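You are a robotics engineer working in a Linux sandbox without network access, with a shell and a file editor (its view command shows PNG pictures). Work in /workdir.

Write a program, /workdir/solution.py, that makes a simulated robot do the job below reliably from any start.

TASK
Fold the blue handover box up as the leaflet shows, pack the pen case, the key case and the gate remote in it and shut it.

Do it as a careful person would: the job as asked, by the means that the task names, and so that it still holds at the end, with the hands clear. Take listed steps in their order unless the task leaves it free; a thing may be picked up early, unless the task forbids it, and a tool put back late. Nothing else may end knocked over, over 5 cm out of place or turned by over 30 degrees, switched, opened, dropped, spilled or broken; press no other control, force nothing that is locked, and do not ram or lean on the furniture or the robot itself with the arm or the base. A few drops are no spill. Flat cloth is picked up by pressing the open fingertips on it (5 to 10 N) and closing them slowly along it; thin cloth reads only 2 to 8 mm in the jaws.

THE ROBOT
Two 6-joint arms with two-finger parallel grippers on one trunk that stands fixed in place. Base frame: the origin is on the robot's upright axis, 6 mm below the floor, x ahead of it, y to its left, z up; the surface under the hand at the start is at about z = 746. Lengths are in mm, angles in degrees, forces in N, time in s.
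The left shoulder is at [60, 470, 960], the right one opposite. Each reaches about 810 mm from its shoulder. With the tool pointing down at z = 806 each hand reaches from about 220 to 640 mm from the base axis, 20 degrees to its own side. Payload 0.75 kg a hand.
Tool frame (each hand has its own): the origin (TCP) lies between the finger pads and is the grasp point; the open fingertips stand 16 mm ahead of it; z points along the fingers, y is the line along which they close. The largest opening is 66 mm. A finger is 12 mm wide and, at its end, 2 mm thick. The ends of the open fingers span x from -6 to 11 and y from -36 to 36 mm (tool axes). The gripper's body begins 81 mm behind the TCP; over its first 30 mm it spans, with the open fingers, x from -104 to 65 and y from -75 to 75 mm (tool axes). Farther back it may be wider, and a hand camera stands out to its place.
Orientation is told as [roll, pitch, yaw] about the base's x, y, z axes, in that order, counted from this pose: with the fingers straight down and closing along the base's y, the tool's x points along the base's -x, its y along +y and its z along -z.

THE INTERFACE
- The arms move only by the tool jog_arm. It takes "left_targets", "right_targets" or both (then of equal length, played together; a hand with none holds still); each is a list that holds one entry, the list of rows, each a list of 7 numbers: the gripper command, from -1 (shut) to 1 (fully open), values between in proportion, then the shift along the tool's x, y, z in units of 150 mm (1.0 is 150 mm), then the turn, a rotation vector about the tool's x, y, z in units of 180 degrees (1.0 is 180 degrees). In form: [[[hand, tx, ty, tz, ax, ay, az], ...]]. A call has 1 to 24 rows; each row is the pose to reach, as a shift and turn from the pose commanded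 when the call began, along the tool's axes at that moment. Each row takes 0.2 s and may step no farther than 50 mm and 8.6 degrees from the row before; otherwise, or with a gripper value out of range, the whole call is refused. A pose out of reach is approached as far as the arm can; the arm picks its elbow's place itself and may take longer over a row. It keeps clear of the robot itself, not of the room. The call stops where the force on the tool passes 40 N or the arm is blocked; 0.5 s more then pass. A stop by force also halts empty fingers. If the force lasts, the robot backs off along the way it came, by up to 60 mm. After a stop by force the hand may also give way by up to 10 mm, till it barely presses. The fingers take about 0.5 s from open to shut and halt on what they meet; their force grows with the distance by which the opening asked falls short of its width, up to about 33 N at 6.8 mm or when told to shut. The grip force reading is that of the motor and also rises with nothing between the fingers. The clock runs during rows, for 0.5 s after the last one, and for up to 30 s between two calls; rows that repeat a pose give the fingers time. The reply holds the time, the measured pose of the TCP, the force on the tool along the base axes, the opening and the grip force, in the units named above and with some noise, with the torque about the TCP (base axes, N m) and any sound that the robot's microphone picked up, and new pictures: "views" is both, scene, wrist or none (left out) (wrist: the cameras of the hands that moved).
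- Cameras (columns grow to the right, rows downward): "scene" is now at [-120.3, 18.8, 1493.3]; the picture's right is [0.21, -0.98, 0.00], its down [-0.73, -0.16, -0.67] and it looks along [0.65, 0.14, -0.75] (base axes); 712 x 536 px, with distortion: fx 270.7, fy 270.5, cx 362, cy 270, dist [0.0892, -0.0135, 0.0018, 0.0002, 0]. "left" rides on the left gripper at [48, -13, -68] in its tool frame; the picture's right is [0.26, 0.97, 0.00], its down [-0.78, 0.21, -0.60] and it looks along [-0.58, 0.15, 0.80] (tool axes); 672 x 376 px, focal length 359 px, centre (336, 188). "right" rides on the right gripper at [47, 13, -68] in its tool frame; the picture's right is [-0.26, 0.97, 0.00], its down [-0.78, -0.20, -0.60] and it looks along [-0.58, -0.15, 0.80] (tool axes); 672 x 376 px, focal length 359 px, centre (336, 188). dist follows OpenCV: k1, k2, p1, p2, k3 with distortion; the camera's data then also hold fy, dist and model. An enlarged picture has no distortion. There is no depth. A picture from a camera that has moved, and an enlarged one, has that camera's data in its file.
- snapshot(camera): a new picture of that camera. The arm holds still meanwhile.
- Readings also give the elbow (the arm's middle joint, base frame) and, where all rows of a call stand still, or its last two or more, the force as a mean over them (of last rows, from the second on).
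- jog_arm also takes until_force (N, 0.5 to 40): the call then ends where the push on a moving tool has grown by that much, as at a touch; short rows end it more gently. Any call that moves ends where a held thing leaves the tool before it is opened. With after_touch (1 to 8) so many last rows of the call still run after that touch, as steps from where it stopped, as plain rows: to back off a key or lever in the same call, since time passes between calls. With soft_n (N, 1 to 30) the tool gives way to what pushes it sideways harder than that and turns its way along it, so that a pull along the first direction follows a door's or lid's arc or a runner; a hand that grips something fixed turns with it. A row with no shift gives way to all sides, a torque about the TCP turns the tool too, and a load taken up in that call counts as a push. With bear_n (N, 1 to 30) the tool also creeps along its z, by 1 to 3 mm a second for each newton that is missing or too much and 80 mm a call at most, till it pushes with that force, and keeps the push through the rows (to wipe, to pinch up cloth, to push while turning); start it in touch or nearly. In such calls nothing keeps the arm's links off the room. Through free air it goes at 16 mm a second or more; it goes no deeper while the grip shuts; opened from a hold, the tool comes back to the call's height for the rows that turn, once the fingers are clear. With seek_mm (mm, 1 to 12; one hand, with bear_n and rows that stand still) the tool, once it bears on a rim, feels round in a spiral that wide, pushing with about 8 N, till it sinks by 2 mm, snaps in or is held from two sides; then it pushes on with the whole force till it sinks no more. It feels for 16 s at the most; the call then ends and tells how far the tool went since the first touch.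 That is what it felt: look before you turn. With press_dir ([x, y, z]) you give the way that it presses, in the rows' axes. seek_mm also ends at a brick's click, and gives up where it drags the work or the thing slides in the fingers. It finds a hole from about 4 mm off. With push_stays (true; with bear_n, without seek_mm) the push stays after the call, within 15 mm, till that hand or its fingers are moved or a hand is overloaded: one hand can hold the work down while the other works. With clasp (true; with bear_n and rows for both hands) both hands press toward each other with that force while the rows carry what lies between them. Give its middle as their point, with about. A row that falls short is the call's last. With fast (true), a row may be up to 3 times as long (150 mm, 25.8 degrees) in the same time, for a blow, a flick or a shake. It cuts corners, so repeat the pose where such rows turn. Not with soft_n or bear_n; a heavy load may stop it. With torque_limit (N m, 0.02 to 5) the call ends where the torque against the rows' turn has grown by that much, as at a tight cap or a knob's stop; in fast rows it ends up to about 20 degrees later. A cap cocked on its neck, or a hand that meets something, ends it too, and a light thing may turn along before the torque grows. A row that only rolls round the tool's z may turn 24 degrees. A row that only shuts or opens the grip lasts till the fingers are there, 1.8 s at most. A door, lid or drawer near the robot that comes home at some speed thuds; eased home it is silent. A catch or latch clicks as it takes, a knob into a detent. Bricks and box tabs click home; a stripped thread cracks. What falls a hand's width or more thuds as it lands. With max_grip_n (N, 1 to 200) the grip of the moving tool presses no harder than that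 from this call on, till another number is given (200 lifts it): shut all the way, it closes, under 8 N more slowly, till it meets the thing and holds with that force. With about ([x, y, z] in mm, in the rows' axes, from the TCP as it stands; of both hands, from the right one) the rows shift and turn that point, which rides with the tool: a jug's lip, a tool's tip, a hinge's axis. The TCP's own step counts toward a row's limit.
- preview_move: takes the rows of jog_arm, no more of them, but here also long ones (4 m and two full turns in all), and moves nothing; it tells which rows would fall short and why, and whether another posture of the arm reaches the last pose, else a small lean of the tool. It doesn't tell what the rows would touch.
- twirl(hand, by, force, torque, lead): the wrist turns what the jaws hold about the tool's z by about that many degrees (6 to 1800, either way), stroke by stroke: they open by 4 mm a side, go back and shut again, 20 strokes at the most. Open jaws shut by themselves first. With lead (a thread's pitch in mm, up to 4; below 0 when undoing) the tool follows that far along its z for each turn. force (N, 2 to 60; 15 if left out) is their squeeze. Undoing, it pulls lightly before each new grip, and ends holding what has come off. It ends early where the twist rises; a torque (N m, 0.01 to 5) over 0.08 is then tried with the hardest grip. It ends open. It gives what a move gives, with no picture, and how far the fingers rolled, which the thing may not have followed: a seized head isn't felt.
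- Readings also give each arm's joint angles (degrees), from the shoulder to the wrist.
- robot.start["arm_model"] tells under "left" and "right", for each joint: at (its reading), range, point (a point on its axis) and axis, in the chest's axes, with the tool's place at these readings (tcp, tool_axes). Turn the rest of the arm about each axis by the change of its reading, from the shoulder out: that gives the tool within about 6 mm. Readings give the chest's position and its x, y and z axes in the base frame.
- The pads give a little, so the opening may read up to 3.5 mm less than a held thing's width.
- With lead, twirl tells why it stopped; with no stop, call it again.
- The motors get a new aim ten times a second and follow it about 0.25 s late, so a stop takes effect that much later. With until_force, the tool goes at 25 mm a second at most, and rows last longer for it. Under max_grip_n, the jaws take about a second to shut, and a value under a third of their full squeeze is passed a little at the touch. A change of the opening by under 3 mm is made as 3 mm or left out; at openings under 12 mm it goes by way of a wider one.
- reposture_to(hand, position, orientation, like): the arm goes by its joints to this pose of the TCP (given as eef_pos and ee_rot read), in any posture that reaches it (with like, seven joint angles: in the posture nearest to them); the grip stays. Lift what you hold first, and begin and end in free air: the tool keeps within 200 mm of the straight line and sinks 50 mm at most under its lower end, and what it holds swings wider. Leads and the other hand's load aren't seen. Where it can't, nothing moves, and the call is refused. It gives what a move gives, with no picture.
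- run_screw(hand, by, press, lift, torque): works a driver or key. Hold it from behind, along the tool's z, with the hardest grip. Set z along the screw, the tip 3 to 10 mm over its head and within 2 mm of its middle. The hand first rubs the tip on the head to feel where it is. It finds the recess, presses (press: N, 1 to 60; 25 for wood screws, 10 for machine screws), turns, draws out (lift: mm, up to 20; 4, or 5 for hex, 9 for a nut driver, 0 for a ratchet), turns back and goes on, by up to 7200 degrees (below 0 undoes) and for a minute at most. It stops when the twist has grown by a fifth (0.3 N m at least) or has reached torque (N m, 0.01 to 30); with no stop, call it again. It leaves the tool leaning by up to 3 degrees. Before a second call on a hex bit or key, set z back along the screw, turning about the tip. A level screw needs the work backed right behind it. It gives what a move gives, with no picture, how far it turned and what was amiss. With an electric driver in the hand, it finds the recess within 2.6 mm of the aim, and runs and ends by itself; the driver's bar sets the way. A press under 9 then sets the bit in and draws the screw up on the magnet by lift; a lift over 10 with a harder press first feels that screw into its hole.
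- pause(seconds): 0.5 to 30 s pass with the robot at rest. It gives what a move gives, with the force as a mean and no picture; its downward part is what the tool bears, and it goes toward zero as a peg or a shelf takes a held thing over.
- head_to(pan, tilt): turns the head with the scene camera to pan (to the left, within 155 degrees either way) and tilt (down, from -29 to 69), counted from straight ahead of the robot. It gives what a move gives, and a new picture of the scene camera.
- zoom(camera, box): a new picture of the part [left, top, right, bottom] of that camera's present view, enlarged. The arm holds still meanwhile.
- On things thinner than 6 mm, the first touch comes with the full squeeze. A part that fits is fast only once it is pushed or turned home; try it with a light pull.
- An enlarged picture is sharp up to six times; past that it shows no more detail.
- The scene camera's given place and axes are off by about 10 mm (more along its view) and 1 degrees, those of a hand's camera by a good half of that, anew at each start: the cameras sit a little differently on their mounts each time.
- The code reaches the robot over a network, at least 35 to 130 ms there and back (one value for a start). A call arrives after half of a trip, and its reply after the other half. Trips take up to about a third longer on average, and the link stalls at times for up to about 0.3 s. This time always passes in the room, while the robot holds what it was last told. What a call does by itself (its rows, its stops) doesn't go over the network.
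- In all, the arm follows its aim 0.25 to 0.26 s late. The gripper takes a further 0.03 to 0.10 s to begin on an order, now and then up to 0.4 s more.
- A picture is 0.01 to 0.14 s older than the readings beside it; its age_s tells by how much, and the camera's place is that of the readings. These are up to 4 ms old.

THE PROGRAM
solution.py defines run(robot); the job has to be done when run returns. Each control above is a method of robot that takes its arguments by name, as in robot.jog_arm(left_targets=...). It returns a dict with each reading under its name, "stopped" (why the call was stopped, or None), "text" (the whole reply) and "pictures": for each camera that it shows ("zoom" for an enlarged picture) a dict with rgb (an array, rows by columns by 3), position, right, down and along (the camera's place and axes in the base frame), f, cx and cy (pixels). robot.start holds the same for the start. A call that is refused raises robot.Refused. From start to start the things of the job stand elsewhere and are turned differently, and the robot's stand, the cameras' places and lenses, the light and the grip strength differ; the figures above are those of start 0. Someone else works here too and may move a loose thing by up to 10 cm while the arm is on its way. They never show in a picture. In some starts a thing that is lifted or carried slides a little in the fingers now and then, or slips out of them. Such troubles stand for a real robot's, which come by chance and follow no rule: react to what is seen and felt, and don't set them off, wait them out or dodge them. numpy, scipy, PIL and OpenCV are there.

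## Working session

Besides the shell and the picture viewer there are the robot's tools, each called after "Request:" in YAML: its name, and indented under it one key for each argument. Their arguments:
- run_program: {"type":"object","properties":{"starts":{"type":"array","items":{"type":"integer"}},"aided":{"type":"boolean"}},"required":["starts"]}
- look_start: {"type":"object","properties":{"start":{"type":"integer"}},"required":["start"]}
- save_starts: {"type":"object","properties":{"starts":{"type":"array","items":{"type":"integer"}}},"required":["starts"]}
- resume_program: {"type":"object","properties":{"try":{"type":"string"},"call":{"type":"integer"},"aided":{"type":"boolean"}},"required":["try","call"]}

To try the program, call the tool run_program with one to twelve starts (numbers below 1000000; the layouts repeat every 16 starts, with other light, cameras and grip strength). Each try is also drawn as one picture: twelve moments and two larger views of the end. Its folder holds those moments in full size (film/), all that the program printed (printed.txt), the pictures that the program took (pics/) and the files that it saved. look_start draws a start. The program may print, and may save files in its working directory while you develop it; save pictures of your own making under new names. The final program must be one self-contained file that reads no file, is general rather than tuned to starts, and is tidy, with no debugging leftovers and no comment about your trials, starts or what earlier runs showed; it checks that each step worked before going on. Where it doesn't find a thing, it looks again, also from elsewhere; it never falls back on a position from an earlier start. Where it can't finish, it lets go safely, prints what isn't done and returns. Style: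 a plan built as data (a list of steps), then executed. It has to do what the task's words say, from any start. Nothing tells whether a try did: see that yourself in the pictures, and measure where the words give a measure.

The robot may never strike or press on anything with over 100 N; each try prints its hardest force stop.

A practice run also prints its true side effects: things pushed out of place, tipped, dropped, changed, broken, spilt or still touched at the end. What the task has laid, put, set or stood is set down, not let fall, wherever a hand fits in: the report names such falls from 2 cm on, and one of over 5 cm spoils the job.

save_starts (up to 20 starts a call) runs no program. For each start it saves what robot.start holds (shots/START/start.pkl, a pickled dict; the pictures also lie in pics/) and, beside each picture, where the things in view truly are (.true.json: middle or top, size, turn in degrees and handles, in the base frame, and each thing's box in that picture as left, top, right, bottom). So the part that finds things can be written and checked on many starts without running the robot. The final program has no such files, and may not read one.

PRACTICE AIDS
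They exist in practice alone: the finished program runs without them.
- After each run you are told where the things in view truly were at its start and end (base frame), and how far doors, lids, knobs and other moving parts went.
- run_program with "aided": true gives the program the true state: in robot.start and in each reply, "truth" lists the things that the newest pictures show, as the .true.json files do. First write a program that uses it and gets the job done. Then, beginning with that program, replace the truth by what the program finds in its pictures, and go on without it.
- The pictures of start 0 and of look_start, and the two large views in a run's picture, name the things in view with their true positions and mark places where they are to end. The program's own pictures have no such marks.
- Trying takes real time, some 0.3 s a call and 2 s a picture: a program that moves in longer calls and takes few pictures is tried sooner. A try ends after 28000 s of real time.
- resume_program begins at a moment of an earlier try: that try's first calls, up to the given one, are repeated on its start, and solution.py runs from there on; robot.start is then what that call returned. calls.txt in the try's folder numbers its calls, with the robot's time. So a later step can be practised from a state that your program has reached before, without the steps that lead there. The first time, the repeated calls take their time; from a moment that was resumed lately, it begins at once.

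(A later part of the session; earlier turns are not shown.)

```bash
cd /workdir && cat src/a_geom.py src/b_arm.py src/c_box.py
```

```text
import itertools
import re

import cv2
import numpy as np
from scipy.ndimage import binary_fill_holes, binary_opening, grey_erosion
from scipy.optimize import least_squares
from scipy.spatial import ConvexHull
from scipy.spatial.transform import Rotation

# ---------------------------------------------------------------- poses

X, Y, Z = np.eye(3)
TOOL_DOWN = np.diag([-1.0, 1.0, -1.0])


def vec(*values):
    return np.array(values, float)


def norm(v):
    return float(np.linalg.norm(v))


def unit(v):
    v = np.asarray(v, float)
    return v / (np.linalg.norm(v, axis=-1, keepdims=True) + 1e-12)


def sin(degrees):
    return np.sin(np.radians(degrees))


def cos(degrees):
    return np.cos(np.radians(degrees))


def wrap(degrees, period=360.0):
    return (degrees + period / 2) % period - period / 2


def heading(v):
    return float(np.degrees(np.arctan2(v[1], v[0])))


def spin(rotvec):
    """Rotation matrix of a rotation vector in degrees."""
    return cv2.Rodrigues(np.radians(np.asarray(rotvec, float)))[0]


def rotvec_of(R):
    return Rotation.from_matrix(R[:3, :3]).as_rotvec(degrees=True)


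def pose(R=np.eye(3), p=(0, 0, 0)):
    T = np.eye(4)
    T[:3, :3], T[:3, 3] = R, p
    return T


def shift(p):
    return pose(p=p)


def inverse(T):
    return pose(T[:3, :3].T, -T[:3, :3].T @ T[:3, 3])


def apply(T, points):
    """Points moved by a pose, or by each of a stack of poses."""
    if T.ndim > 2:
        return points @ T[..., :3, :3].swapaxes(-1, -2) + T[..., None, :3, 3]
    return np.asarray(points, float) @ T[:3, :3].T + T[:3, 3]


def about(point, axis, degrees):
    """Turn about the line through point along axis."""
    R = spin(np.asarray(axis, float) * degrees)
    return pose(R, point - R @ point)


def small_pose(v):
    """Pose from a shift in mm and a rotation vector in degrees."""
    return pose(spin(v[3:]), v[:3])


def pose_vector(T):
    return np.concatenate([T[:3, 3], rotvec_of(T)])


def blend(A, B, share):
    return A @ small_pose(pose_vector(inverse(A) @ B) * share)


def tool_axes(along, closing):
    """Tool orientation with the fingers along one direction and the jaws closing along another."""
    z = unit(along)
    y = unit(closing - z * np.dot(closing, z))
    return np.stack([np.cross(y, z), y, z], axis=1)


def squared(axes):
    """The rotation matrix nearest to rounded axes."""
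    u, _, v = np.linalg.svd(axes)
    return u @ v


def sections(*slices):
    """Corners of a convex solid that is given as slices of (z, x range, y range)."""
    return np.array([(x, y, z) for z, xs, ys in slices for x in xs for y in ys], float)


def block(xs, ys, zs):
    return sections(*[(z, xs, ys) for z in zs])


def rounded(corners, radius):
    """Points on the solid grown by radius."""
    return (np.asarray(corners)[:, None] + radius * unit(block(*[(-1, 0, 1)] * 3))).reshape(-1, 3)


def planes_of(corners):
    return np.unique(ConvexHull(corners).equations.round(4), axis=0)


def outside(planes, points):
    """About how far each point lies outside the convex solid with these faces."""
    return np.tensordot(planes, np.insert(points, 3, 1, axis=-1), (1, -1)).max(0)


def level(T):
    return pose(spin(Z * heading(T[:3, 0])), T[:3, 3])


# ---------------------------------------------------------------- arms

class Trouble(Exception):
    """A step did not work."""


OPEN = 66.0
TIP = vec(4.7, 0.0, 16.0)
JOINT_LOW = vec(-170, -100, 24, -170, 12, -170)
JOINT_HIGH = vec(170, 67, 170, 170, 122, 170)
# A joint rests short of its command by these weights of [weight, way, way * |load|], in degrees.
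LAG_GUESS = np.array([[0, 0.15, 0], [-0.155, 0.25, 0.08], [-0.13, 0.15, 0.13],
                      [-0.3, 0.15, 0], [-0.3, 0.25, 0], [0, 0.2, 0]])
LAG_DOUBT = np.array([[0.01, 0.03, 0.01], [0.04, 0.1, 0.03], [0.05, 0.1, 0.04],
                      [0.2, 0.04, 0.05], [0.2, 0.04, 0.05], [0.01, 0.04, 0.01]])
# Degrees by which each joint gives under one newton metre.
GIVE = vec(0.95, 0.216, 0.22, 3.0, 0.7, 3.0)
# The robot stops at a force reading of 40 N, which includes the joints' friction.
FORCE_CEILING = 32.0


def fingertip(finger, opening):
    """End of one finger's pad (finger is +1 or -1, or 0 for the middle) in the tool frame."""
    return TIP + Y * finger * opening / 2


def tool_at(point, R, finger=0, opening=0.0):
    """Tool pose with orientation R that puts a fingertip at point."""
    return pose(R, point - R @ fingertip(finger, opening))


# A finger, with y counted from its pad; then the rail, the body and the cameras of a hand.
FINGER = sections((16, (-0.25, 9.73), (0.03, 1.72)), (-16, (-11.58, 16.12), (3.07, 15.6)),
                  (-46, (-23, 23), (6, 23)), (-72, (-23, 23), (8.5, 26)))
BODY = [sections((-72, (-22, 22), (-75, 75)), (-100, (-22, 22), (-75, 75))),
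        sections((-90, (-40, 40), (-40, 40)), (-230, (-40, 40), (-40, 40))),
        sections((-100, (-106, -30), (-23, 23)), (-145, (-106, -30), (-23, 23))),
        sections((-64, (40, 69), (-26, 0)), (-92, (40, 69), (-26, 0)))]
FINGER_PLANES, BODY_PLANES = planes_of(FINGER), [planes_of(part) for part in BODY]


class Goal:
    """A tool pose and opening, and the force that one of the fingertips is to exert there."""

    def __init__(self, T, opening, force=(0, 0, 0), finger=0):
        self.T, self.opening = T, opening
        self.wrench = np.concatenate([force, np.cross(T[:3, :3] @ fingertip(finger, opening), force)])


class Arm:
    """One arm: its kinematics, the errors of its readings, and the lag of its soft joints."""

    def __init__(self, robot, side):
        self.robot, self.side, self.partner = robot, side, None
        model = robot.start["arm_model"][side]
        points = np.array(model["point"]) + robot.start["chest position"]
        self.shoulder = points[1]
        upper = points[3] - points[1]
        self.upper = norm(upper)
        self.crook = heading(vec(upper[2], upper @ unit(np.cross(model["axis"][1], Z)))) - model["at"][1]
        self.fore = norm(points[5] - points[3])
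        self.hand = norm(np.subtract(model["tcp"], model["point"][5]))
        self.offsets, self.base = np.zeros(6), np.zeros(3)
        self.reply = robot.start
        self.command = pose(squared(np.transpose(model["tool_axes"])), np.add(model["tcp"], robot.start["chest position"]))
        self.mount = inverse(self.command) @ camera_pose(robot.start["pictures"][side])
        self.signs = np.sign((self.links(self.angles(self.command))[1] * np.delete(model["axis"], 2, axis=0)).sum(1))
        self.aim = self.joints()
        self.way, self.lead, self.trim, self.wrench = np.zeros((4, 6))
        self.grip, self.astray, self.clicks = OPEN, True, 0
        self.lag = LAG_GUESS.copy()
        self.lag_cov = np.array([np.diag(d ** 2) for d in LAG_DOUBT])

    def links(self, q):
        """Points and axes of the joints, and the tool pose, as the motors reckon them."""
        turn = spin(Z * q[0])
        elbow = self.shoulder + turn @ spin(Y * (q[1] + self.crook)) @ Z * self.upper
        fore = turn @ spin(Y * (q[1] + q[2])) @ spin(Z * q[3])
        wrist = elbow + fore[:, 2] * self.fore
        R = fore @ spin(Y * q[4]) @ spin(Z * q[5])
        points = np.array([self.shoulder, self.shoulder, elbow, wrist, wrist, wrist])
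        axes = np.array([Z, turn[:, 1], turn[:, 1], fore[:, 2], fore[:, 1], R[:, 2]])
        return points, axes, pose(R, wrist + R[:, 2] * self.hand)

    def angles(self, T):
        """Inverse of links, for a pose or a stack of poses."""
        reach = T[..., :3, 3] - T[..., :3, 2] * self.hand - self.shoulder
        waist, out, up = np.arctan2(reach[..., 1], reach[..., 0]), np.hypot(reach[..., 0], reach[..., 1]), reach[..., 2]
        bend = np.arccos(np.clip((out ** 2 + up ** 2 - self.upper ** 2 - self.fore ** 2) / (2 * self.upper * self.fore), -1, 1))
        lean = np.arctan2(out, up) - np.arctan2(self.fore * np.sin(bend), self.upper + self.fore * np.cos(bend))
        xy = (T[..., 0, :3] + 1j * T[..., 1, :3]) * np.exp(-1j * waist)[..., None]
        zx = (T[..., 2, :3] + 1j * xy.real) * np.exp(-1j * (lean + bend))[..., None]
        x, y, z = zx.imag, xy.imag, zx.real
        wrist = np.arctan2(y[..., 2], x[..., 2]), np.arccos(np.clip(z[..., 2], -1, 1)), np.arctan2(z[..., 1], -z[..., 0])
        return np.degrees(np.stack([waist, lean, bend, *wrist], axis=-1)) + self.crook * vec(0, -1, 1, 0, 0, 0)

    def load(self, q):
        """Rough torque of the arm's own weight on each joint, in N m."""
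        points, axes, T = self.links(q)
        weights = [(1, 7.8, 0.3 * points[1] + 0.7 * points[2]), (2, 7.2, 0.38 * points[2] + 0.62 * points[3]),
                   (5, 7.2, apply(T, (-8, 0, -108)))]
        torque = np.zeros(6)
        for last, newtons, centre in weights:
            torque[:last + 1] += (np.cross(centre - points, -Z * newtons) * axes).sum(1)[:last + 1] / 1000
        return torque

    def joints(self):
        """The joint readings, made finer by the reading of the tool's place."""
        q = self.signs * np.delete(self.reply[self.side + "_joint angles"], 2)
        points, axes, T = self.links(q)
        J = np.radians(np.cross(axes, T[:3, 3] - points))
        return q + J @ np.linalg.solve(J.T @ J + 6 * np.eye(3), self.reply[self.side + "_eef_pos"] - T[:3, 3])

    def reposture(self, T):
        """Go to a pose by the joints; afterwards the commanded pose is known exactly."""
        turn = Rotation.from_matrix(T[:3, :3] @ TOOL_DOWN).as_euler("xyz", degrees=True)
        like = np.insert(self.signs * self.angles(T), 2, 0)
        self.hear(self.robot.reposture_to(hand=self.side, position=T[:3, 3].tolist(), orientation=turn.tolist(), like=like.tolist()))
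        self.command, self.aim = T, self.joints()
        self.way, self.trim, self.wrench = np.zeros((3, 6))
        self.lead, self.astray = self.angles(T) - self.aim, False

    def true_pose(self, q):
        return shift(self.base) @ self.links(q + self.offsets)[2]

    def solve(self, T):
        return self.angles(shift(-self.base) @ T) - self.offsets

    def margin(self, T):
        """Degrees by which the joints stay inside their range at this pose, or at each of a stack of poses."""
        q = self.solve(T)
        return np.minimum(q - JOINT_LOW, JOINT_HIGH - q).min(-1)

    def clearance(self, points, T, opening=None):
        """How far the hand stays from these points at this pose; without an opening, the fingers do not count."""
        local = apply(inverse(T), points) * (1, np.sign(self.shoulder[1]), 1)
        gaps = [outside(planes, local) for planes in BODY_PLANES]
        if opening is not None:
            gaps.append(outside(FINGER_PLANES, np.column_stack([local[:, 0], np.abs(local[:, 1]) - opening / 2, local[:, 2]])))
        return np.min(gaps, initial=99.0)

    def hand_parts(self, T, opening):
        """Corners of the convex parts of the hand at this pose, the two fingers first."""
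        fingers = [(FINGER + Y * opening / 2) * (1, finger, 1) for finger in (1, -1)]
        return [apply(T, part * (1, np.sign(self.shoulder[1]), 1)) for part in fingers + BODY]

    def solids(self):
        """Corners of the convex parts of the hand and the arm as they stand."""
        joints = self.links(self.joints() + self.offsets)[0] + self.base
        return self.hand_parts(self.tool, self.opening) + [rounded(joints[1:3], 42), rounded(joints[2:4], 42)]

    @property
    def tool(self):
        return self.true_pose(self.joints())

    @property
    def target(self):
        return self.true_pose(self.aim)

    @property
    def opening(self):
        return self.reply[self.side + "_opening"]

    @property
    def force(self):
        return np.array(self.reply[self.side + "_contact_force"])

    def tip(self, finger=0):
        return apply(self.tool, fingertip(finger, self.opening))

    def compliance(self, way):
        """Millimetres by which the tool gives in this direction under one newton."""
        points, axes, T = self.links(self.aim)
        return np.radians(GIVE) @ (np.cross(axes, T[:3, 3] - points) @ way) ** 2 / 1000

    def lag_terms(self, q, effort=0.0):
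        weight = self.load(q)
        return np.stack([weight, self.way, self.way * np.abs(weight - effort)], axis=1)

    def learn_lag(self):
        """Refine the lag model from where a move through free air came to rest."""
        q = self.joints()
        terms, lags = self.lag_terms(q), self.angles(self.command) - q
        for j in np.flatnonzero(np.abs(self.way) > 0.99):
            gain = self.lag_cov[j] @ terms[j] / (terms[j] @ self.lag_cov[j] @ terms[j] + 0.12 ** 2)
            self.lag[j] += gain * np.clip(lags[j] - self.lag[j] @ terms[j], -0.6, 0.6)
            self.lag_cov[j] -= np.outer(gain, terms[j] @ self.lag_cov[j])

    def steps_along(self, goals, pace, turn):
        """Joint angles, opening and wrench, row by row, along straight lines through goals."""
        steps, T, grip, wrench = [], self.target, self.grip, self.wrench
        for goal in goals:
            if self.margin(goal.T) < min(-5, self.margin(T) - 1):
                raise Trouble(f"the {self.side} arm cannot reach its next pose")
            move = pose_vector(inverse(T) @ goal.T)
            count = max(1, int(np.ceil(max(norm(move[:3]) / pace, norm(move[3:]) / turn))))
            for share in np.arange(1, count + 1) / count:
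                steps.append((self.solve(blend(T, goal.T, share)), grip + (goal.opening - grip) * share,
                              wrench + (goal.wrench - wrench) * share))
            T, grip, wrench = goal.T, goal.opening, goal.wrench
        return steps

    def advance(self, step):
        """Move the commanded pose on by a row, ahead of the joints by their lag and give. Returns the lead still owed."""
        q, self.grip, self.wrench = step
        self.way, self.aim = np.clip(self.way + (q - self.aim) / 0.08, -1, 1), q
        points, axes, T = self.links(q)
        levers = np.hstack([np.cross(axes, T[:3, 3] - points), axes]) / 1000
        effort = levers @ self.wrench
        lags = self.lag * self.lag_terms(q, effort)
        friction = lags[:, 1:].sum(1)
        felt = np.linalg.lstsq(levers, friction / GIVE, rcond=0.01)[0][:3]
        share = max([0.0] + [s for s in np.linspace(0, 1, 11) if norm(self.wrench[:3] + s * felt) < FORCE_CEILING])
        lead = lags[:, 0] + share * friction + GIVE * effort + self.trim
        self.lead = self.lead + (lead - self.lead) / max(1.0, np.abs(lead - self.lead).max() / 0.8)
        self.command = self.links(q + self.lead)[2]
        return np.abs(lead - self.lead).max()

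    def recover(self):
        """After a stop, reckon the commanded pose from the force on the tool."""
        self.aim, self.astray = self.joints(), True
        self.way, self.trim, self.wrench = np.zeros((3, 6))
        points, axes, T = self.links(self.aim)
        effort = -np.cross(axes, T[:3, 3] - points) @ self.force / 1000 - axes @ self.reply[self.side + "_torque"]
        self.lead = (self.lag[:, 0] * self.load(self.aim) + GIVE * effort) * (1, 1, 1, 0, 0, 0)
        self.command = self.links(self.aim + self.lead)[2]

    def resume(self):
        """Take up again the push that a stop of the other arm has cancelled."""
        step = self.aim, self.grip, self.wrench
        self.recover()
        if step[2].any():
            self.play([step] * 2)

    def hear(self, reply):
        self.reply = self.partner.reply = reply
        self.clicks += str(reply.get("heard")).count("click")

    def hold(self, seconds):
        self.hear(self.robot.pause(seconds=seconds))

    def play(self, steps, **options):
        """Run steps. A stop is trouble, unless something has merely left the jaws."""
        steps = list(steps)
        while steps:
            rows, sent, origin = [], [], inverse(self.command)
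            length = 24 if len(steps) > 32 or len(steps) < 23 else len(steps) - 9
            while steps and len(rows) < length:
                sent.append(steps[0])
                if self.advance(steps[0]) < 0.01 or len(steps) > 1:
                    steps.pop(0)
                move = pose_vector(origin @ self.command)
                rows.append([float(np.clip(2 * self.grip / OPEN - 1, -1, 1)), *(move[:3] / 150).tolist(), *(move[3:] / 180).tolist()])
            self.hear(self.robot.jog_arm(**{self.side + "_targets": [rows]}, **options))
            servo_log(self, options)  #DEV
            if self.reply["stopped"] or re.search("commanded pose|out of reach", self.reply["text"]):
                slip = re.search(r"row (\d+).*left the tool", self.reply["text"])
                self.recover()
                if not slip:
                    self.partner.recover()
                    raise Trouble(f"the {self.side} arm was stopped")
                self.partner.resume()
                steps = sent[min(int(slip[1]), len(sent)) - 1:] + steps

    def follow(self, goals, pace=8.0, turn=4.0, **options):
        self.play(self.steps_along(goals, pace, turn), **options)

    def move(self, T, opening=None, pace=8.0, turn=4.0, **options):
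        self.follow([Goal(T, self.grip if opening is None else opening)], pace, turn, **options)

    def jaws(self, opening, rows=2, **options):
        self.play([(self.aim, opening, self.wrench)] * rows, **options)

    def raised(self, T, height):
        """The pose lifted till the whole hand is at this height or more, and eased where the arm cannot reach that."""
        q = self.solve(T)
        T = shift(Z * max(0.0, height - np.vstack(self.hand_parts(T, OPEN))[:, 2].min())) @ T
        while self.solve(T)[2] < JOINT_LOW[2]:
            T = shift(-3 * unit((T[:3, 3] - T[:3, 2] * self.hand - self.shoulder) * (1, 1, 0))) @ T
        return self.true_pose(np.clip(q + wrap(self.solve(T) - q), JOINT_LOW - 2, JOINT_HIGH + 2))

    def route(self, goal, height, count):
        """Poses from above where the hand is to above goal, with the joints turning evenly."""
        ends = [self.solve(self.raised(T, height)) for T in (self.target, goal)]
        return [self.raised(self.true_pose(q), height) for q in np.linspace(*ends, count + 1)]

    def swing(self, goal, opening, height):
        """Go to goal through free air, with the whole hand at this height or more on the way."""
        if self.margin(goal) < -5:
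            raise Trouble(f"the {self.side} arm cannot reach its next pose")
        self.trim, self.wrench = np.zeros((2, 6))
        if self.astray or np.abs(self.aim - self.joints()).max() > 40:
            self.move(self.raised(self.target, height + 10), pace=15)
            self.reposture(self.links(self.aim)[2])
        fine = self.route(goal, height, 20)
        moves = [pose_vector(inverse(a) @ b) for a, b in zip(fine, fine[1:])]
        count = 1 + int(20 * max(max(norm(m[:3]) / 36, norm(m[3:]) / 6.5) for m in moves))
        steps = self.steps_along([Goal(fine[0], self.grip)], 25, 6)
        steps += [(self.solve(T), grip, self.wrench)
                  for T, grip in zip(self.route(goal, height, count), np.linspace(self.grip, opening, count + 1))][1:]
        count = 2 + int(norm(pose_vector(inverse(goal) @ fine[-1]) * (1, 1, 1, 5, 5, 5)) / 16)
        steps += [(self.solve(blend(fine[-1], goal, sin(90 * share))), opening, self.wrench) for share in np.arange(1, count + 1) / count]
        self.play(steps + steps[-1:])
        self.learn_lag()

    def ease(self, *shares):
        """Lessen the push without moving."""
        self.play([(self.aim, self.grip, self.wrench * share) for share in shares])

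    def unload(self):
        """Take the push off the fingertips where they are, so that nothing jerks when they leave."""
        if self.wrench[2] < -18:
            self.ease(0.8, 0.65)
        here = self.tool
        self.follow([Goal(here, self.grip, Z * self.wrench[2] * share) for share in (0.8, 0.8, 0.3, 0.3, 0, 0)])

    def withdraw(self, distance, opening=None):
        """Draw the hand back along its fingers."""
        self.move(self.raised(self.target @ shift(-Z * distance), 0), opening, pace=12)

    def settle(self, within=1.5, tries=4):
        """Lean on the command till the tool is within so many millimetres of its target."""
        for _ in range(tries):
            miss = pose_vector(inverse(self.target) @ self.tool)
            print('   settle', self.side, miss) if VERBOSE else 0  #DEV
            if norm(miss[:3]) < within and norm(miss[3:]) < within / 2:
                return
            short = self.aim - self.joints()
            against = short * self.way < -0.08
            self.way = np.where(against, np.sign(short) * 0.5, self.way)
            self.trim = self.trim + np.where(against, 0, np.clip(short, -2, 2))
            self.jaws(self.grip, rows=1)


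# ---------------------------------------------------------------- the box
# Box frame: origin in the middle of the floor panel, y toward the lid, z up.

CARD = 3.0
SIDE_X, WALL_Y, EAR_Y, WING_X = 94.0, 79.0, 75.5, 89.7
SIDE_H, WALL_H, TOP_W, INNER_H, LID_L, WING_H, FLAP_H = 50.8, 51.5, 6.7, 48.6, 147.9, 42.8, 42.8


def mirrored(half):
    return half + [(-x, y) for x, y in reversed(half)]


def blank_panels():
    """name: (parent, a point on the crease, the crease's axis, outline), all on the flat blank."""
    panels = {
        "floor": (None, None, None, mirrored([(94, -79), (94, 79)])),
        "front": ("floor", (0, -79), -X, mirrored([(95.7, -130.5), (95.7, -79)])),
        "top": ("front", (0, -130.5), -X, mirrored([(90.8, -137.2), (91, -130.5)])),
        "inner": ("top", (0, -137.2), -X, mirrored([(33.8, -185.8), (36.2, -188.8), (67.3, -188.8),
                                                    (69.4, -185.8), (88.2, -185.8), (90.8, -137.2)])),
        "back": ("floor", (0, 79), X, mirrored([(94.3, 79), (94.3, 130.5)])),
        "lid": ("back", (0, 130.5), X, mirrored([(90, 130.5), (90, 278.4)])),
        "flap": ("lid", (0, 278.4), X, mirrored([(84.9, 278.4), (73.2, 321.2)])),
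    }
    for s in (-1, 1):
        def outline(*points):
            return [(s * x, y) for x, y in points][::s]

        panels["side", s] = ("floor", (s * SIDE_X, 0), -s * Y, outline((94, -75.7), (144.8, -75.7), (144.8, 75.7), (94, 75.7)))
        panels["front ear", s] = (("side", s), (0, -EAR_Y), -X,
                                  outline((97, -75.5), (97, -135.5), (133, -135.5), (142.9, -115.3), (142.9, -75.5)))
        panels["back ear", s] = (("side", s), (0, EAR_Y), X,
                                 outline((142.9, 75.5), (142.9, 114.2), (133, 134), (97, 134), (97, 75.5)))
        panels["wing", s] = ("lid", (s * WING_X, 0), -s * Y,
                             outline((90, 136.6), (98, 138.4), (106.2, 143.8), (114.5, 152.6), (122.9, 165.1),
                                     (132.5, 183.3), (132.5, 254.9), (90, 271.6)))
    return panels


PANELS = blank_panels()
NAMES = list(PANELS)
OUTLINES = [np.array(p[3], np.float32) for p in PANELS.values()]
SLOTS = [np.array([(s * 33.5, -74.9), (s * 33.5, -70.3), (s * 70, -70.3), (s * 70, -74.9)][::s], np.float32) for s in (-1, 1)]


def panel_map():
    """Which panel lies at each half millimetre of the flat blank (-1 for none)."""
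    chart = np.full((1200, 800), -1, np.int32)
    for index, outline in list(enumerate(OUTLINES)) + [(-1, slot) for slot in SLOTS]:
        cv2.fillPoly(chart, [np.round((outline + 200) * 2).astype(np.int32)], index)
    return chart


PANEL_MAP = panel_map()


def panel_at(points):
    cells = np.clip(np.round((points[..., :2] + 200) * 2), 0, (799, 1199)).astype(int)
    return PANEL_MAP[cells[..., 1], cells[..., 0]]


def edge_samples():
    """Samples along the outlines: panel, whether the card is cut there, place, and outward direction."""
    samples = []
    for index, outline in list(enumerate(OUTLINES)) + [(0, slot) for slot in SLOTS]:
        for a, b in zip(outline, np.roll(outline, -1, axis=0)):
            count = int(norm(b - a) / 3)
            out = unit(vec(b[1] - a[1], a[0] - b[0]))
            for share in (np.arange(count) + 0.5) / max(count, 1):
                point = a + (b - a) * share
                samples.append((index, panel_at(point + out) < 0, *point, 0, *out, 0))
    samples = np.array(samples)
    return samples[:, 0].astype(int), samples[:, 1] > 0, samples[:, 2:5], samples[:, 5:]


EDGE_PANEL, EDGE_CUT, EDGE_POINT, EDGE_OUT = edge_samples()


def face_points(outline):
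    """Points all over a panel, its rim included."""
    rim = [np.linspace(a, b, 2 + int(norm(b - a) / 3)) for a, b in zip(outline, np.roll(outline, -1, axis=0))]
    grid = np.mgrid[-150:150:4, -190:324:4].reshape(2, -1).T.astype(float)
    inside = grid[[cv2.pointPolygonTest(outline, tuple(point), False) > 0 for point in grid]]
    return np.pad(np.vstack(rim + [inside]), ((0, 0), (0, 1)))


FACE_POINTS = [face_points(outline) for outline in OUTLINES]


def carried_by(name):
    """Indices of the panels that move with this panel's crease."""
    return [NAMES.index(name)] + [i for child in NAMES if PANELS[child][0] == name for i in carried_by(child)]


class Box:
    """Pose of the box and the angles of its creases."""

    def __init__(self, T, folds=None):
        self.T = T
        self.folds = dict(folds or dict.fromkeys(NAMES[1:], 0.0))

    def folded(self, changes):
        return Box(self.T, {**self.folds, **changes})

    def at(self, x, y, z):
        return apply(self.T, (x, y, z))

    def frames(self):
        """For each panel, the pose that takes flat blank coordinates to the room."""
        frames = {"floor": self.T}
        for name in NAMES[1:]:
            parent, point, axis, _ = PANELS[name]
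            frames[name] = frames[parent] @ about(vec(*point, 0), axis, self.folds[name])
        return frames

    def crease(self, name, along=0.0):
        """Frame at a crease, in the box's frame: on the parent panel's inner face, x toward that panel, y along the crease."""
        parent, point, axis, _ = PANELS[name]
        flat = pose(np.stack([np.cross(axis, Z), axis, Z], axis=1), vec(*point, CARD / 2) + np.abs(axis) * along)
        return inverse(self.T) @ self.frames()[parent] @ flat

    def solids(self):
        """Corners of each panel in the box's frame."""
        frames = Box(np.eye(4), self.folds).frames().values()
        return [apply(T, np.pad(outline, ((0, 0), (0, 1)))) for T, outline in zip(frames, OUTLINES)]

    def rim(self):
        """Points along the cut edges, in the box's frame."""
        frames = np.array(list(Box(np.eye(4), self.folds).frames().values()))[EDGE_PANEL]
        return apply(frames, EDGE_POINT[:, None])[EDGE_CUT, 0]

    def points(self, without=()):
        """Points all over the card, but for the panels with these indices."""
        return np.vstack([apply(T, FACE_POINTS[index]) for index, T in enumerate(self.frames().values()) if index not in without])

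    def raised_points(self, without=()):
        """Points all over the card that stands up from the table."""
        points = self.points(without)
        return points[points[:, 2] > self.T[2, 3] + 2.5]

    def cast(self, eye, rays):
        """First panel that each ray from eye meets (-1 for none), and how many ray lengths away."""
        panel, depth = np.full(len(rays), -1), np.full(len(rays), np.inf)
        for index, T in enumerate(self.frames().values()):
            origin, way = apply(inverse(T), eye), rays @ T[:3, :3]
            along = (np.sign(origin[2]) * CARD / 2 - origin[2]) / (way[:, 2] + 1e-9)
            hit = (along > 0) & (along < depth) & (panel_at(origin + way * along[:, None]) == index)
            panel[hit], depth[hit] = index, along[hit]
        return panel, depth
```

```bash
cd /workdir && cat src/e_cell.py src/f_stroke.py
```

```text
# ---------------------------------------------------------------- the work place

TABLE_GUESS = 742.0
MAT = block((-210, 210), (-210, 210), (0,))
TABLE_ROUND_MAT = block((-232, 400), (-480, 480), (-50, 50))
TRAY_FLOOR = 5.0
TRAY_RIM = [block(xs, ys, (TRAY_FLOOR, 10)) for s in (-1, 1) for xs, ys in (((84 * s, 90 * s), (-105, 105)), ((-90, 90), (99 * s, 105 * s)))]
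# What the hands and the box keep clear of. The robot's own plate is given from between its shoulders.
EMPTY_TRAY = block((-90, 90), (-105, 105), (-50, 10))
LOADED_TRAY = np.vstack([EMPTY_TRAY, block((-80, 80), (-80, 80), (25,))])
LEAFLET_STAND = sections((-50, (-25, 300), (-320, 320)), (275, (95, 300), (-320, 320)))
ROBOT_PLATE = block((-80, 122), (-600, 600), (-185, -110))
SHOULDER = block((-75, 75), (-75, 75), (-110, 60))


class Cell:
    """The robot, and what it knows of the things on the table."""

    def __init__(self, robot):
        self.robot = robot
        self.arms = self.left, self.right = Arm(robot, "left"), Arm(robot, "right")
        self.left.partner, self.right.partner = self.right, self.left
        self.head = robot.start["pictures"]["scene"]
        self.head_pose = camera_pose(self.head)
        self.table = TABLE_GUESS
        self.box = Box(shift((425, 100, TABLE_GUESS)))
        self.table_top = self.tray = self.hold = None
        self.obstacles, self.white = {}, {}

    def plate(self):
        return ROBOT_PLATE + np.mean([arm.shoulder + arm.base for arm in self.arms], axis=0)

    def head_view(self, picture):
        view = View(picture, self.head_pose)
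        view.hide(self.left.solids() + self.right.solids() + [self.plate()])
        return view

    def overview(self):
        return self.head_view(self.robot.snapshot(camera="scene")["pictures"]["scene"])

    def close_up(self, points):
        """Enlarged picture from the head that holds all these points."""
        pixels = View(self.head, self.head_pose).project(points)
        size = self.head["rgb"].shape[1::-1]
        corners = np.clip([pixels.min(0) - 7, pixels.max(0) + 8], 0, size)
        return self.head_view(self.robot.zoom(camera="scene", box=[int(v) for v in corners.ravel()])["pictures"]["zoom"])

    def hand_view(self, arm):
        return View(self.robot.snapshot(camera=arm.side)["pictures"][arm.side], arm.tool @ arm.mount)

    def table_colour(self, views):
        """Colour of the bare table in these pictures of one camera."""
        around = np.vstack([view.from_above(view.rgb, self.box.T[:3, 3] - (150, 500, 0), (200, 70), 5) for view in views]).reshape(-1, 3)
        return np.median(around[(np.ptp(around, axis=1) < 0.33 * around.max(1)) & (around.max(1) > 80)], axis=0)

    def free_arms(self):
        return [arm for arm in self.arms if not self.hold or arm is not self.hold.arm]

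    def room(self, points):
        """How far these points, or each set in a stack of them, stay from the things round the box."""
        return np.min([np.full(points.shape[:-2], 99.0)] + [outside(planes, points).min(-1) for planes in self.obstacles.values()], axis=0)

    def go(self, arm, goal, opening, least=30):
        """Swing an arm to goal, as low as the box and the things round it allow, but this far above the table."""
        card = self.box.raised_points()[::3]

        def gap(height):
            return min(min(arm.clearance(card, T, OPEN) - 12, self.room(np.vstack(arm.hand_parts(T, OPEN))))
                       for T in arm.route(goal, height, 16))

        arm.swing(goal, opening, max(self.table + np.arange(least, 300, 25), key=lambda height: min(8, gap(height)) - height / 50))

    def park(self, *arms):
        """Take arms up and to their own sides, out of the head's view."""
        for arm in arms:
            rest = pose(TOOL_DOWN, arm.shoulder + vec(250, np.sign(arm.shoulder[1]) * 60, 110))
            if norm((rest - arm.target)[:3, 3]) > 60:
                self.go(arm, rest, OPEN, 70)

    def sight_blank(self):
        """Pose of the flat blank as the head sees it."""
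        found = find_box(self.overview(), [self.box], 600)
        if found is None:
            raise Trouble("the flat blank is not in view")
        view = self.close_up(apply(found.T, EDGE_POINT))
        view.T = inverse(found.T) @ self.head_pose
        if fit_camera(view) is None:
            raise Trouble("the blank's outline does not fit")
        return self.head_pose @ inverse(view.T)

    def box_view(self, loose):
        spread = self.box.folded({name: angles[0] for name, angles in loose.items()})
        return self.close_up(apply(self.box.T, np.vstack(self.box.solids() + spread.solids())))

    def glance(self, loose, least=0):
        """Fit the model of the box to a new picture. Returns whether that worked, with so much seen of each loose panel."""
        view = self.box_view(loose)
        box = track(view, self.box, loose)
        seen = Edges(view, box).agree(110) and all(Edges(view, box, carried_by(name)).agree(least, 0.3) for name in loose)
        looked(self, view, box, loose, seen)  #DEV
        if seen:
            self.box = box
        return seen

    def look(self, loose=None):
        """Bring the model of the box up to date: as things are, then with the hands away, then searching all round."""
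        loose = loose or {}
        if self.glance(loose, 12):
            return
        self.park(*self.free_arms())
        if self.glance(loose):
            return
        guesses = [self.box.folded({name: np.quantile(angles, share) for name, angles in loose.items()}) for share in (0.1, 0.3, 0.5) if loose]
        self.box = find_box(self.overview(), [self.box] + guesses, 350) or self.box
        if not self.glance(loose):
            raise Trouble("the box does not look as it should")

    def angle(self, name, low, high):
        """Look, and tell the angle of a crease that may be anywhere in this range."""
        self.look({name: (low, high)})
        return self.box.folds[name]

    def check_box(self):
        """Make sure that the box still lies where it did."""
        view = self.box_view({})
        box = track(view, self.box, {})
        edges, moved = Edges(view, box), norm(pose_vector(inverse(self.box.T) @ box.T))
        looked(self, view, box, None, edges.agree(0) and moved < 3)  #DEV
        if len(edges.points) > 110 and (moved > 3 or not edges.agree(0)):
            raise Trouble("the box was moved")


def find_the_blank(cell):
    """Find the flat blank, and take the table's height and the head's tilt from it."""
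    cell.park(*cell.arms)
    for pan, tilt in ((8, 48), (30, 48), (-15, 48)):
        cell.head = cell.robot.head_to(pan=pan, tilt=tilt)["pictures"]["scene"]
        cell.head_pose = camera_pose(cell.head)
        try:
            T = cell.sight_blank()
        except Trouble:
            continue
        cell.box = Box(level(T))
        cell.head_pose = cell.box.T @ inverse(T) @ cell.head_pose
        cell.table = T[2, 3] - CARD / 2
        return
    raise Trouble("the flat blank was not found")


def map_the_table(cell):
    """Find the mat under the box, the foot of the leaflet's stand behind it, and the tray."""
    cell.park(*cell.free_arms())
    view = cell.close_up(block((210, 800), (-480, 620), (cell.table,)))
    cell.white["scene"] = cell.table_colour([view])
    hue, saturation, brightness = view.colours(cell.white["scene"])
    brown = (hue > 21) & (hue < 50) & (saturation > 0.25)
    pale = ~brown & (view.card < 0.3) & (brightness > 0.65)
    mat_score, mat = outline_fit(view, 1.0 * brown - pale, [MAT], cell.box.at(0, 0, -CARD / 2), 220, 5.0, range(-50, 40, 2), 20)
    tray_score, tray = outline_fit(view, 2.0 * brown - 1, TRAY_RIM, mat[:3, 3], 560, 3.0, range(0, 180, 3), 6)
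    print('map', round(mat_score, 2), mat[:2, 3], round(heading(mat[:, 0])), round(tray_score, 2), tray[:2, 3], round(heading(tray[:, 0])))  #DEV
    if mat_score < 0.1 or tray_score < 0.3:
        raise Trouble("the mat or the tray was not found")
    grid = np.insert(np.mgrid[-212:272:4, -208:209:4].T, 2, 0, axis=2)

    def on_mat(image):
        return view.sample(image.astype(np.float32), view.project(apply(mat, grid)), 0)

    def patches(chosen):
        return grid[binary_opening(chosen, np.ones((3, 3)))]

    # The table's rim is brown too, so the mat's near edge is taken from the mat's own shade.
    own = np.all([np.abs(on_mat(channel) - np.median(on_mat(channel)[on_mat(brown) > 0.9])) < slack
                  for channel, slack in ((hue, 3.5), (saturation, 0.09))], axis=0)
    mat = mat @ shift(X * (208 + patches(own)[:, 0].min(initial=-165)))
    print('mat', mat[:2, 3], round(heading(mat[:, 0])))  #DEV
    beyond = patches(((on_mat(pale) > 0.5) & (grid[..., 0] > 60) | (grid[..., 0] > 210)) & (np.abs(grid[..., 1]) < 195))
    foot, turn = max(((beyond @ spin(Z * turn)[:, 0]).min(), turn) for turn in range(-15, 16))
    print('stand', foot, turn)  #DEV
    cell.tray, cell.table_top = tray, planes_of(apply(mat, TABLE_ROUND_MAT))
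    cell.obstacles = {"tray": planes_of(apply(tray, LOADED_TRAY)), "plate": planes_of(cell.plate()),
                      "stand": planes_of(apply(mat @ pose(spin(Z * turn)) @ shift(X * foot), LEAFLET_STAND))}
    cell.obstacles.update({arm.side: planes_of(SHOULDER + arm.shoulder) for arm in cell.arms})


def survey_poses(cell, arm, centre):
    """Varied tool poses from which the hand camera looks at a point."""
    out = unit((centre - arm.shoulder) * (1, 1, 0))
    across = np.cross(Z, out)
    poses = []
    for lean, cant, yaw, distance in ((0, 0, 0, 380), (20, 20, 60, 330), (50, -15, 130, 340), (20, -20, 90, 300),
                                      (-10, 15, 10, 290), (15, -15, -60, 380), (35, 15, -110, 300)):
        for extra in range(0, 60, 5):
            R = spin(-across * (lean + extra * 0.4)) @ spin(out * cant) @ spin(Z * (heading(out) + yaw)) @ TOOL_DOWN
            sight = R @ unit(arm.mount[:3, 2] - 0.15 * arm.mount[:3, 1])
            T = pose(R, centre - out * extra * 2 - sight * (distance + 3 * extra) - R @ arm.mount[:3, 3])
            T[2, 3] = max(T[2, 3], cell.table + 130, 990 if T[0, 3] < 280 else 0)
            if arm.margin(T) > 8 and cell.room(np.vstack(arm.hand_parts(T, OPEN))) > 40:
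                poses.append(T)
                break
    return poses


def calibrate(cell, side):
    """Find the arm's joint offsets and camera mount from pictures of the flat blank."""
    arm = getattr(cell, side)
    shots = []
    cell.look()
    for T in survey_poses(cell, arm, cell.box.at(0, 40, 0)):
        cell.go(arm, T, OPEN, 90)
        shots.append((arm.joints(), cell.hand_view(arm)))
    cell.park(arm)
    cell.check_box()
    cell.white[side] = cell.table_colour([view for _, view in shots])
    arm.mount = mount = fit_mount([view for _, view in shots], arm.mount)
    for _ in range(2):
        fits = []
        for q, view in shots:
            view.T = inverse(cell.box.T) @ arm.true_pose(q) @ arm.mount
            weight = fit_camera(view)
            if weight is not None:
                fits.append((q, cell.box.T @ view.T, weight))

        def misfit(x):
            arm.offsets, arm.base, arm.mount = x[:6], x[6:9], about(TIP, x[9:], 1) @ mount
            return np.concatenate([x / np.repeat((2.5, 15, 0.2), (6, 3, 3))] + [
                weight @ pose_vector(inverse(T) @ arm.true_pose(q) @ arm.mount) for q, T, weight in fits])

        misses = misfit(least_squares(misfit, np.zeros(12), loss="soft_l1").x)[12:]
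    print('calib', side, len(shots), len(fits), arm.offsets, arm.base, np.abs(misses).reshape(-1, 6).max(1))  #DEV
    if len(fits) < 4 or np.median(np.abs(misses)) > 2:
        raise Trouble(f"the {side} hand's pictures of the blank do not agree")


# ---------------------------------------------------------------- strokes and holds

MOST_STRAIN = 20.0


class Stance:
    """A way to hold the hand in a frame: the jaws close along its x, and the hand leans along its y by pitch.

    A key is (x, z, roll, opening, press, push): where the inner fingertip is, how far the hand is rolled over
    toward x, the jaws' opening, and the forces down and along x, which may be left out."""

    def __init__(self, frame, pitch=0.0, inner=1, twist=0.0):
        self.frame, self.pitch, self.inner, self.twist = frame, pitch, inner, twist

    def moved(self, T):
        return type(self)(T @ self.frame, self.pitch, self.inner, self.twist)

    def pose(self, x, z, roll, opening, *forces):
        R = spin(Y * roll) @ spin(X * self.pitch * (1 + self.twist * roll / 45)) @ tool_axes(-Z, X * self.inner)
        low_corner = 5 * R[:, 0] * np.sign(self.pitch) * self.inner
        return self.frame @ tool_at(vec(x, 0, z + 1.7 * max(0.0, sin(roll))) + low_corner, R, self.inner, opening)

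    def path(self, *keys, spacing=3.01):
        """Goals from the first key through the others, close enough to follow in straight lines."""
        keys, goals = [np.pad(key, (0, 6 - len(key))) for key in keys], []
        for a, b in zip(keys, keys[1:]):
            for key in np.linspace(a, b, 2 + int(np.abs(b - a).max() / spacing))[1:]:
                goals.append(Goal(self.pose(*key), key[3], self.frame[:3, :3] @ vec(key[5], 0, -key[4]), self.inner))
        return goals

    def tip(self, arm):
        return apply(inverse(self.frame), arm.tip(self.inner))

    def roll(self, arm):
        closing = self.frame[:3, :3].T @ arm.tool[:3, 1] * self.inner
        return heading(vec(closing[0], -closing[2]))


class Pivot(Stance):
    """A stance with the hand upright, in which a key's roll turns it about the inner fingertip instead."""

    def pose(self, x, z, roll, opening, *forces):
        return Stance(self.frame @ pose(spin(Z * roll)), inner=self.inner).pose(x, z, 4, opening)


def astride(angle, reach, opening):
    """Key with the jaws astride a panel that stands at this angle, and their tips this far from its crease."""
    return -reach * cos(angle) + opening / 2 * sin(angle), reach * sin(angle) + opening / 2 * cos(angle) - CARD / 2, angle - 90, opening


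def shortfall(margin):
    return np.maximum(0, 10 - margin) ** 2 / 10


class Stroke:
    """A hand's motion through keys at the box, and the stances in which it may be made.

    The first frame, pitch and twist are preferred, and so is a distance from the shoulder within radii.
    The hand comes in along its fingers from back millimetres off."""

    def __init__(self, cell, arm, frames, keys, pitches=(0,), inners=(1, -1), twists=(0,), radii=(0, 999), back=0, kind=Stance):
        self.cell, self.arm, self.keys, self.radii, self.back = cell, arm, keys, radii, shift(-Z * back)
        self.stances = [kind(*choice) for choice in itertools.product(frames, pitches, inners, twists)]
        self.poses = np.array([[way.pose(*keys[0]) @ self.back] + [way.pose(*key) for key in keys] for way in self.stances])
        hand = np.vstack([part[:8] for part in arm.hand_parts(np.eye(4), keys[0][3])])
        self.corners = np.hstack([apply(self.poses[:, index], hand) for index in (0, -1)]
                                 + [apply(self.poses[:, index], hand[16:]) for index in (1, (len(keys) + 1) // 2)])
        self.bias = np.array([abs(way.pitch - pitches[0]) / 40 + abs(way.twist - twists[0]) + norm((way.frame - frames[0])[:3, 3]) / 25
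                              for way in self.stances])
        # A stretched arm meters forces badly.
        self.elbow_share = 0.3 if max(norm(key[4:]) for key in keys) > 8 else 0.7

    def strains(self, places):
        """How awkward each stance is with the box at each of these places."""
        poses = places[:, None, None] @ self.poses
        q = self.arm.solve(poses)
        margin = np.minimum((q - JOINT_LOW) * (1, 1, 1, 1, 2, 1), JOINT_HIGH - q).min((2, 3))
        margin = np.minimum(margin, self.elbow_share * (q[..., 2].min(2) - JOINT_LOW[2]))
        radius = np.hypot(*(poses[:, :, 1, :2, 3] - self.arm.shoulder[:2]).T).T
        strain = self.bias + shortfall(margin) + ((radius - np.clip(radius, *self.radii)) / 25) ** 2
        strain += 100 * (np.abs(np.diff(q, axis=2)) > 120).any((2, 3))
        place, way = np.nonzero(strain < MOST_STRAIN)
        strain[place, way] += shortfall(self.cell.room(apply(places[place], self.corners[way])) - 5)
        return strain

    def easiest(self):
        strains = self.strains(self.cell.box.T[None])[0]
        if strains.min() > MOST_STRAIN:
            raise Trouble(f"the {self.arm.side} hand cannot get at the box")
        return np.argmin(strains + 0.002 * np.abs(self.arm.solve(self.cell.box.T @ self.poses[:, 0]) - self.arm.aim).sum(1))

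    def begin(self, way=None):
        """Bring the hand to the first key, and return its stance in the room."""
        way = self.easiest() if way is None else way
        stance = self.stances[way].moved(self.cell.box.T)
        print('  stroke', self.arm.side, stance.pitch, stance.inner, stance.twist, self.strains(self.cell.box.T[None])[0, way].round(1))  #DEV
        approach(self.cell, self.arm, stance.pose(*self.keys[0]), self.keys[0][3], self.back)
        return stance


def approach(cell, arm, T, opening, back=np.eye(4)):
    """Bring a hand to a pose at the box; after a long way, see first that the box is still there."""
    if arm.astray or norm(pose_vector(inverse(T) @ arm.target)) > 25:
        cell.go(arm, arm.raised(T @ back, cell.table + 62), opening)
        if not cell.hold:
            cell.check_box()
    arm.move(T, opening)
    arm.settle()


class Hold:
    """A hand's hold on the box: a grip on a wall, or shut fingertips pressed on the floor."""

    def __init__(self, stroke, way=None):
        self.cell, self.arm, self.stroke, self.opening = stroke.cell, stroke.arm, stroke, stroke.keys[0][3]
        self.way = stroke.easiest() if way is None else way
        self.cell.park(self.arm.partner)
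        self.arm.follow(stroke.begin(self.way).path(*stroke.keys))
        self.cell.hold = self
        if self.opening:
            self.arm.settle(2.5, 2)
            clamp(self.arm)
        self.down = shift(Z * (self.arm.tool - self.arm.target)[2, 3]) @ self.arm.target

    def carry(self, places):
        self.cell.park(self.arm.partner)
        grip = inverse(self.cell.box.T) @ self.down
        self.down = places[-1] @ grip
        if self.opening:
            goals = [Goal(shift(Z * 4) @ T @ grip, 0) for T in places] + [Goal(self.down, 0)]
        else:
            goals = [Goal(T @ grip, 0, 2 * unit((T - last)[:3, 3]) - 10 * Z) for last, T in zip(places, places[1:])]
        self.arm.follow(goals)
        self.arm.settle(3)
        self.cell.box.T = places[-1]

    def lift(self, height, tilt):
        self.arm.move(shift(Z * height) @ about(self.arm.tip(), self.cell.box.T[:3, 0], tilt) @ self.down, pace=5, turn=1)

    def press(self, force):
        self.arm.follow([Goal(self.down, 0, force)] * 3, pace=4, turn=1)

    def release(self):
        self.cell.hold = None
        self.arm.unload()
        if self.opening:
            self.arm.jaws(self.opening, 3)
            self.arm.withdraw(60)
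        else:
            self.arm.follow([Goal(shift(Z * height) @ self.arm.target, 0) for height in (2, 5, 10, 65)])


def clamp(arm, most=12):
    arm.jaws(0, 4, max_grip_n=200)
    note(CELL[0], 'clamp', arm)  #DEV
    if not 1 < arm.opening < most:
        raise Trouble(f"the {arm.side} hand missed the card")


def floor_press(cell, roll=0):
    keys = [(44, 8, roll, 0), (44, 2, roll, 0), (44, 0, roll, 0), (44, 0, roll, 0, 10)]
    return Stroke(cell, cell.left, [cell.box.crease("back", 5)], keys, (0, -15, 15))


def side_grip(cell, s=-1):
    """A grip that also sets the side upright."""
    if cell.box.folds["side", s] < 60:
        return floor_press(cell)
    keys = [(15, 70, 0, 44), (16, 23, 0, 44), astride(94, 23, 44)]
    return Stroke(cell, cell.left, [cell.box.crease(("side", s), -10)], keys, s * vec(20, 8, 32, 42))


def front_grip(cell):
    return Stroke(cell, cell.right, [cell.box.crease("front", -10)], [(17.5, 62, 0, 28), (17.5, 14, 0, 28)], (-30, -20, -40, -48), (1,))


# Places of the box are searched on a grid of x, y and yaw; a step of it counts as much as this strain.
GRID_STEP = vec(15, 15, 10)
STEP_COST = 0.15 * np.linalg.norm(np.mgrid[-1:2, -1:2, -1:2], axis=0)


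def places_around(T, turns):
    """Grid of poses with this one in its middle."""
    x, y, yaw = (np.mgrid[-13:14, -20:21, -turns:turns + 1].T * GRID_STEP).T
    places = np.zeros(x.shape + (4, 4)) + [T @ pose(spin(Z * turn)) for turn in yaw[0, 0]]
    places[..., :2, 3] += np.stack([x, y], axis=-1)
    return places


def travel_costs(passable):
    """Cost of the cheapest way from the middle of a grid to each of its cells."""
    costs = np.full(passable.shape, np.inf)
    costs.flat[costs.size // 2] = 0 if passable.flat[costs.size // 2] else np.inf
    while True:
        spread = np.where(passable, grey_erosion(costs, structure=-STEP_COST, mode="nearest"), np.inf)
        if (spread == costs).all():
            return costs
        costs = spread


def cheapest_way(costs, end):
    """The cells from the middle of a grid to this one."""
    padded, cells = np.pad(costs, 1, constant_values=np.inf), [end]
    while costs[cells[0]] > 0:
        around = padded[tuple(slice(i, i + 3) for i in cells[0])] + 0.99 * STEP_COST
        cells.insert(0, tuple(np.add(cells[0], np.unravel_index(around.argmin(), around.shape)) - 1))
    return tuple(np.transpose(cells))


def plan_move(cell, grip, strokes, bound):
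    """The grip's stance and the places along the way to where strain and travel add up to least, if that is under bound."""
    grid = places_around(cell.box.T, 20 if grip.keys[0][3] else 0)
    places, middle = grid.reshape(-1, 4, 4), grid[..., 0, 0].size // 2
    overhang = outside(cell.table_top, apply(places, cell.box.solids()[0])).max(1)
    chosen = np.flatnonzero(overhang <= max(0, overhang[middle]))
    room = np.full(len(places), -99.0)
    room[chosen] = cell.room(apply(places[chosen], cell.box.rim()[::9]))
    chosen = np.flatnonzero(room >= min(12, room[middle] - 1))
    gripping = np.full((len(places), len(grip.stances)), np.inf)
    gripping[chosen] = grip.strains(places[chosen])
    ways = [cell.hold.way] if cell.hold else range(len(grip.stances))
    costs = [travel_costs(gripping[:, way].reshape(grid.shape[:3]) < max(8, min(MOST_STRAIN, gripping[middle, way] + 1))) for way in ways]
    totals = np.array([cost.ravel() + gripping[:, way] + gripping[middle, way] / 2 for way, cost in zip(ways, costs)]) + shortfall(room - 10)
    order, best = np.argsort(totals.min(0)), None
    for chosen in np.array_split(order, len(order) // 400):
        sums = totals[:, chosen].min(0)
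        if sums[0] >= bound:
            break
        sums += sum(stroke.strains(places[chosen]).min(1) for stroke in strokes)
        if sums.min() < bound:
            bound, best = sums.min(), chosen[sums.argmin()]
    if best is None:
        return None, []
    index = totals[:, best].argmin()
    print('  plan', round(bound, 1), places[best][:2, 3].round(), round(heading(places[best][:, 0])), [round(float(s.strains(places[[best]]).min()), 1) for s in (grip, *strokes)])  #DEV
    return ways[index], grid[cheapest_way(costs[index], np.unravel_index(best, grid.shape[:3]))]


def hold_for(cell, grip, *strokes):
    """Take hold of the box by this grip, and bring it to where these strokes come easily."""
    way, places = plan_move(cell, cell.hold.stroke if cell.hold else grip, strokes, 3 * MOST_STRAIN)
    hold = cell.hold or Hold(grip, way)
    if len(places) > 1:
        hold.carry(places)
    cell.look()
    return hold


def place_for(cell, grip, *strokes, bearable=1.0):
    """Leave the box lying free where these strokes come easily. Returns whether a hand had to be laid on it."""
    strain = sum(stroke.strains(cell.box.T[None]).min() for stroke in strokes)
    if strain > bearable:
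        way, places = plan_move(cell, cell.hold.stroke if cell.hold else grip, strokes, strain - bearable * (not cell.hold))
        if len(places) > 1:
            (cell.hold or Hold(grip, way)).carry(places)
    if not cell.hold:
        return False
    cell.hold.release()
    cell.look()
    return True
```

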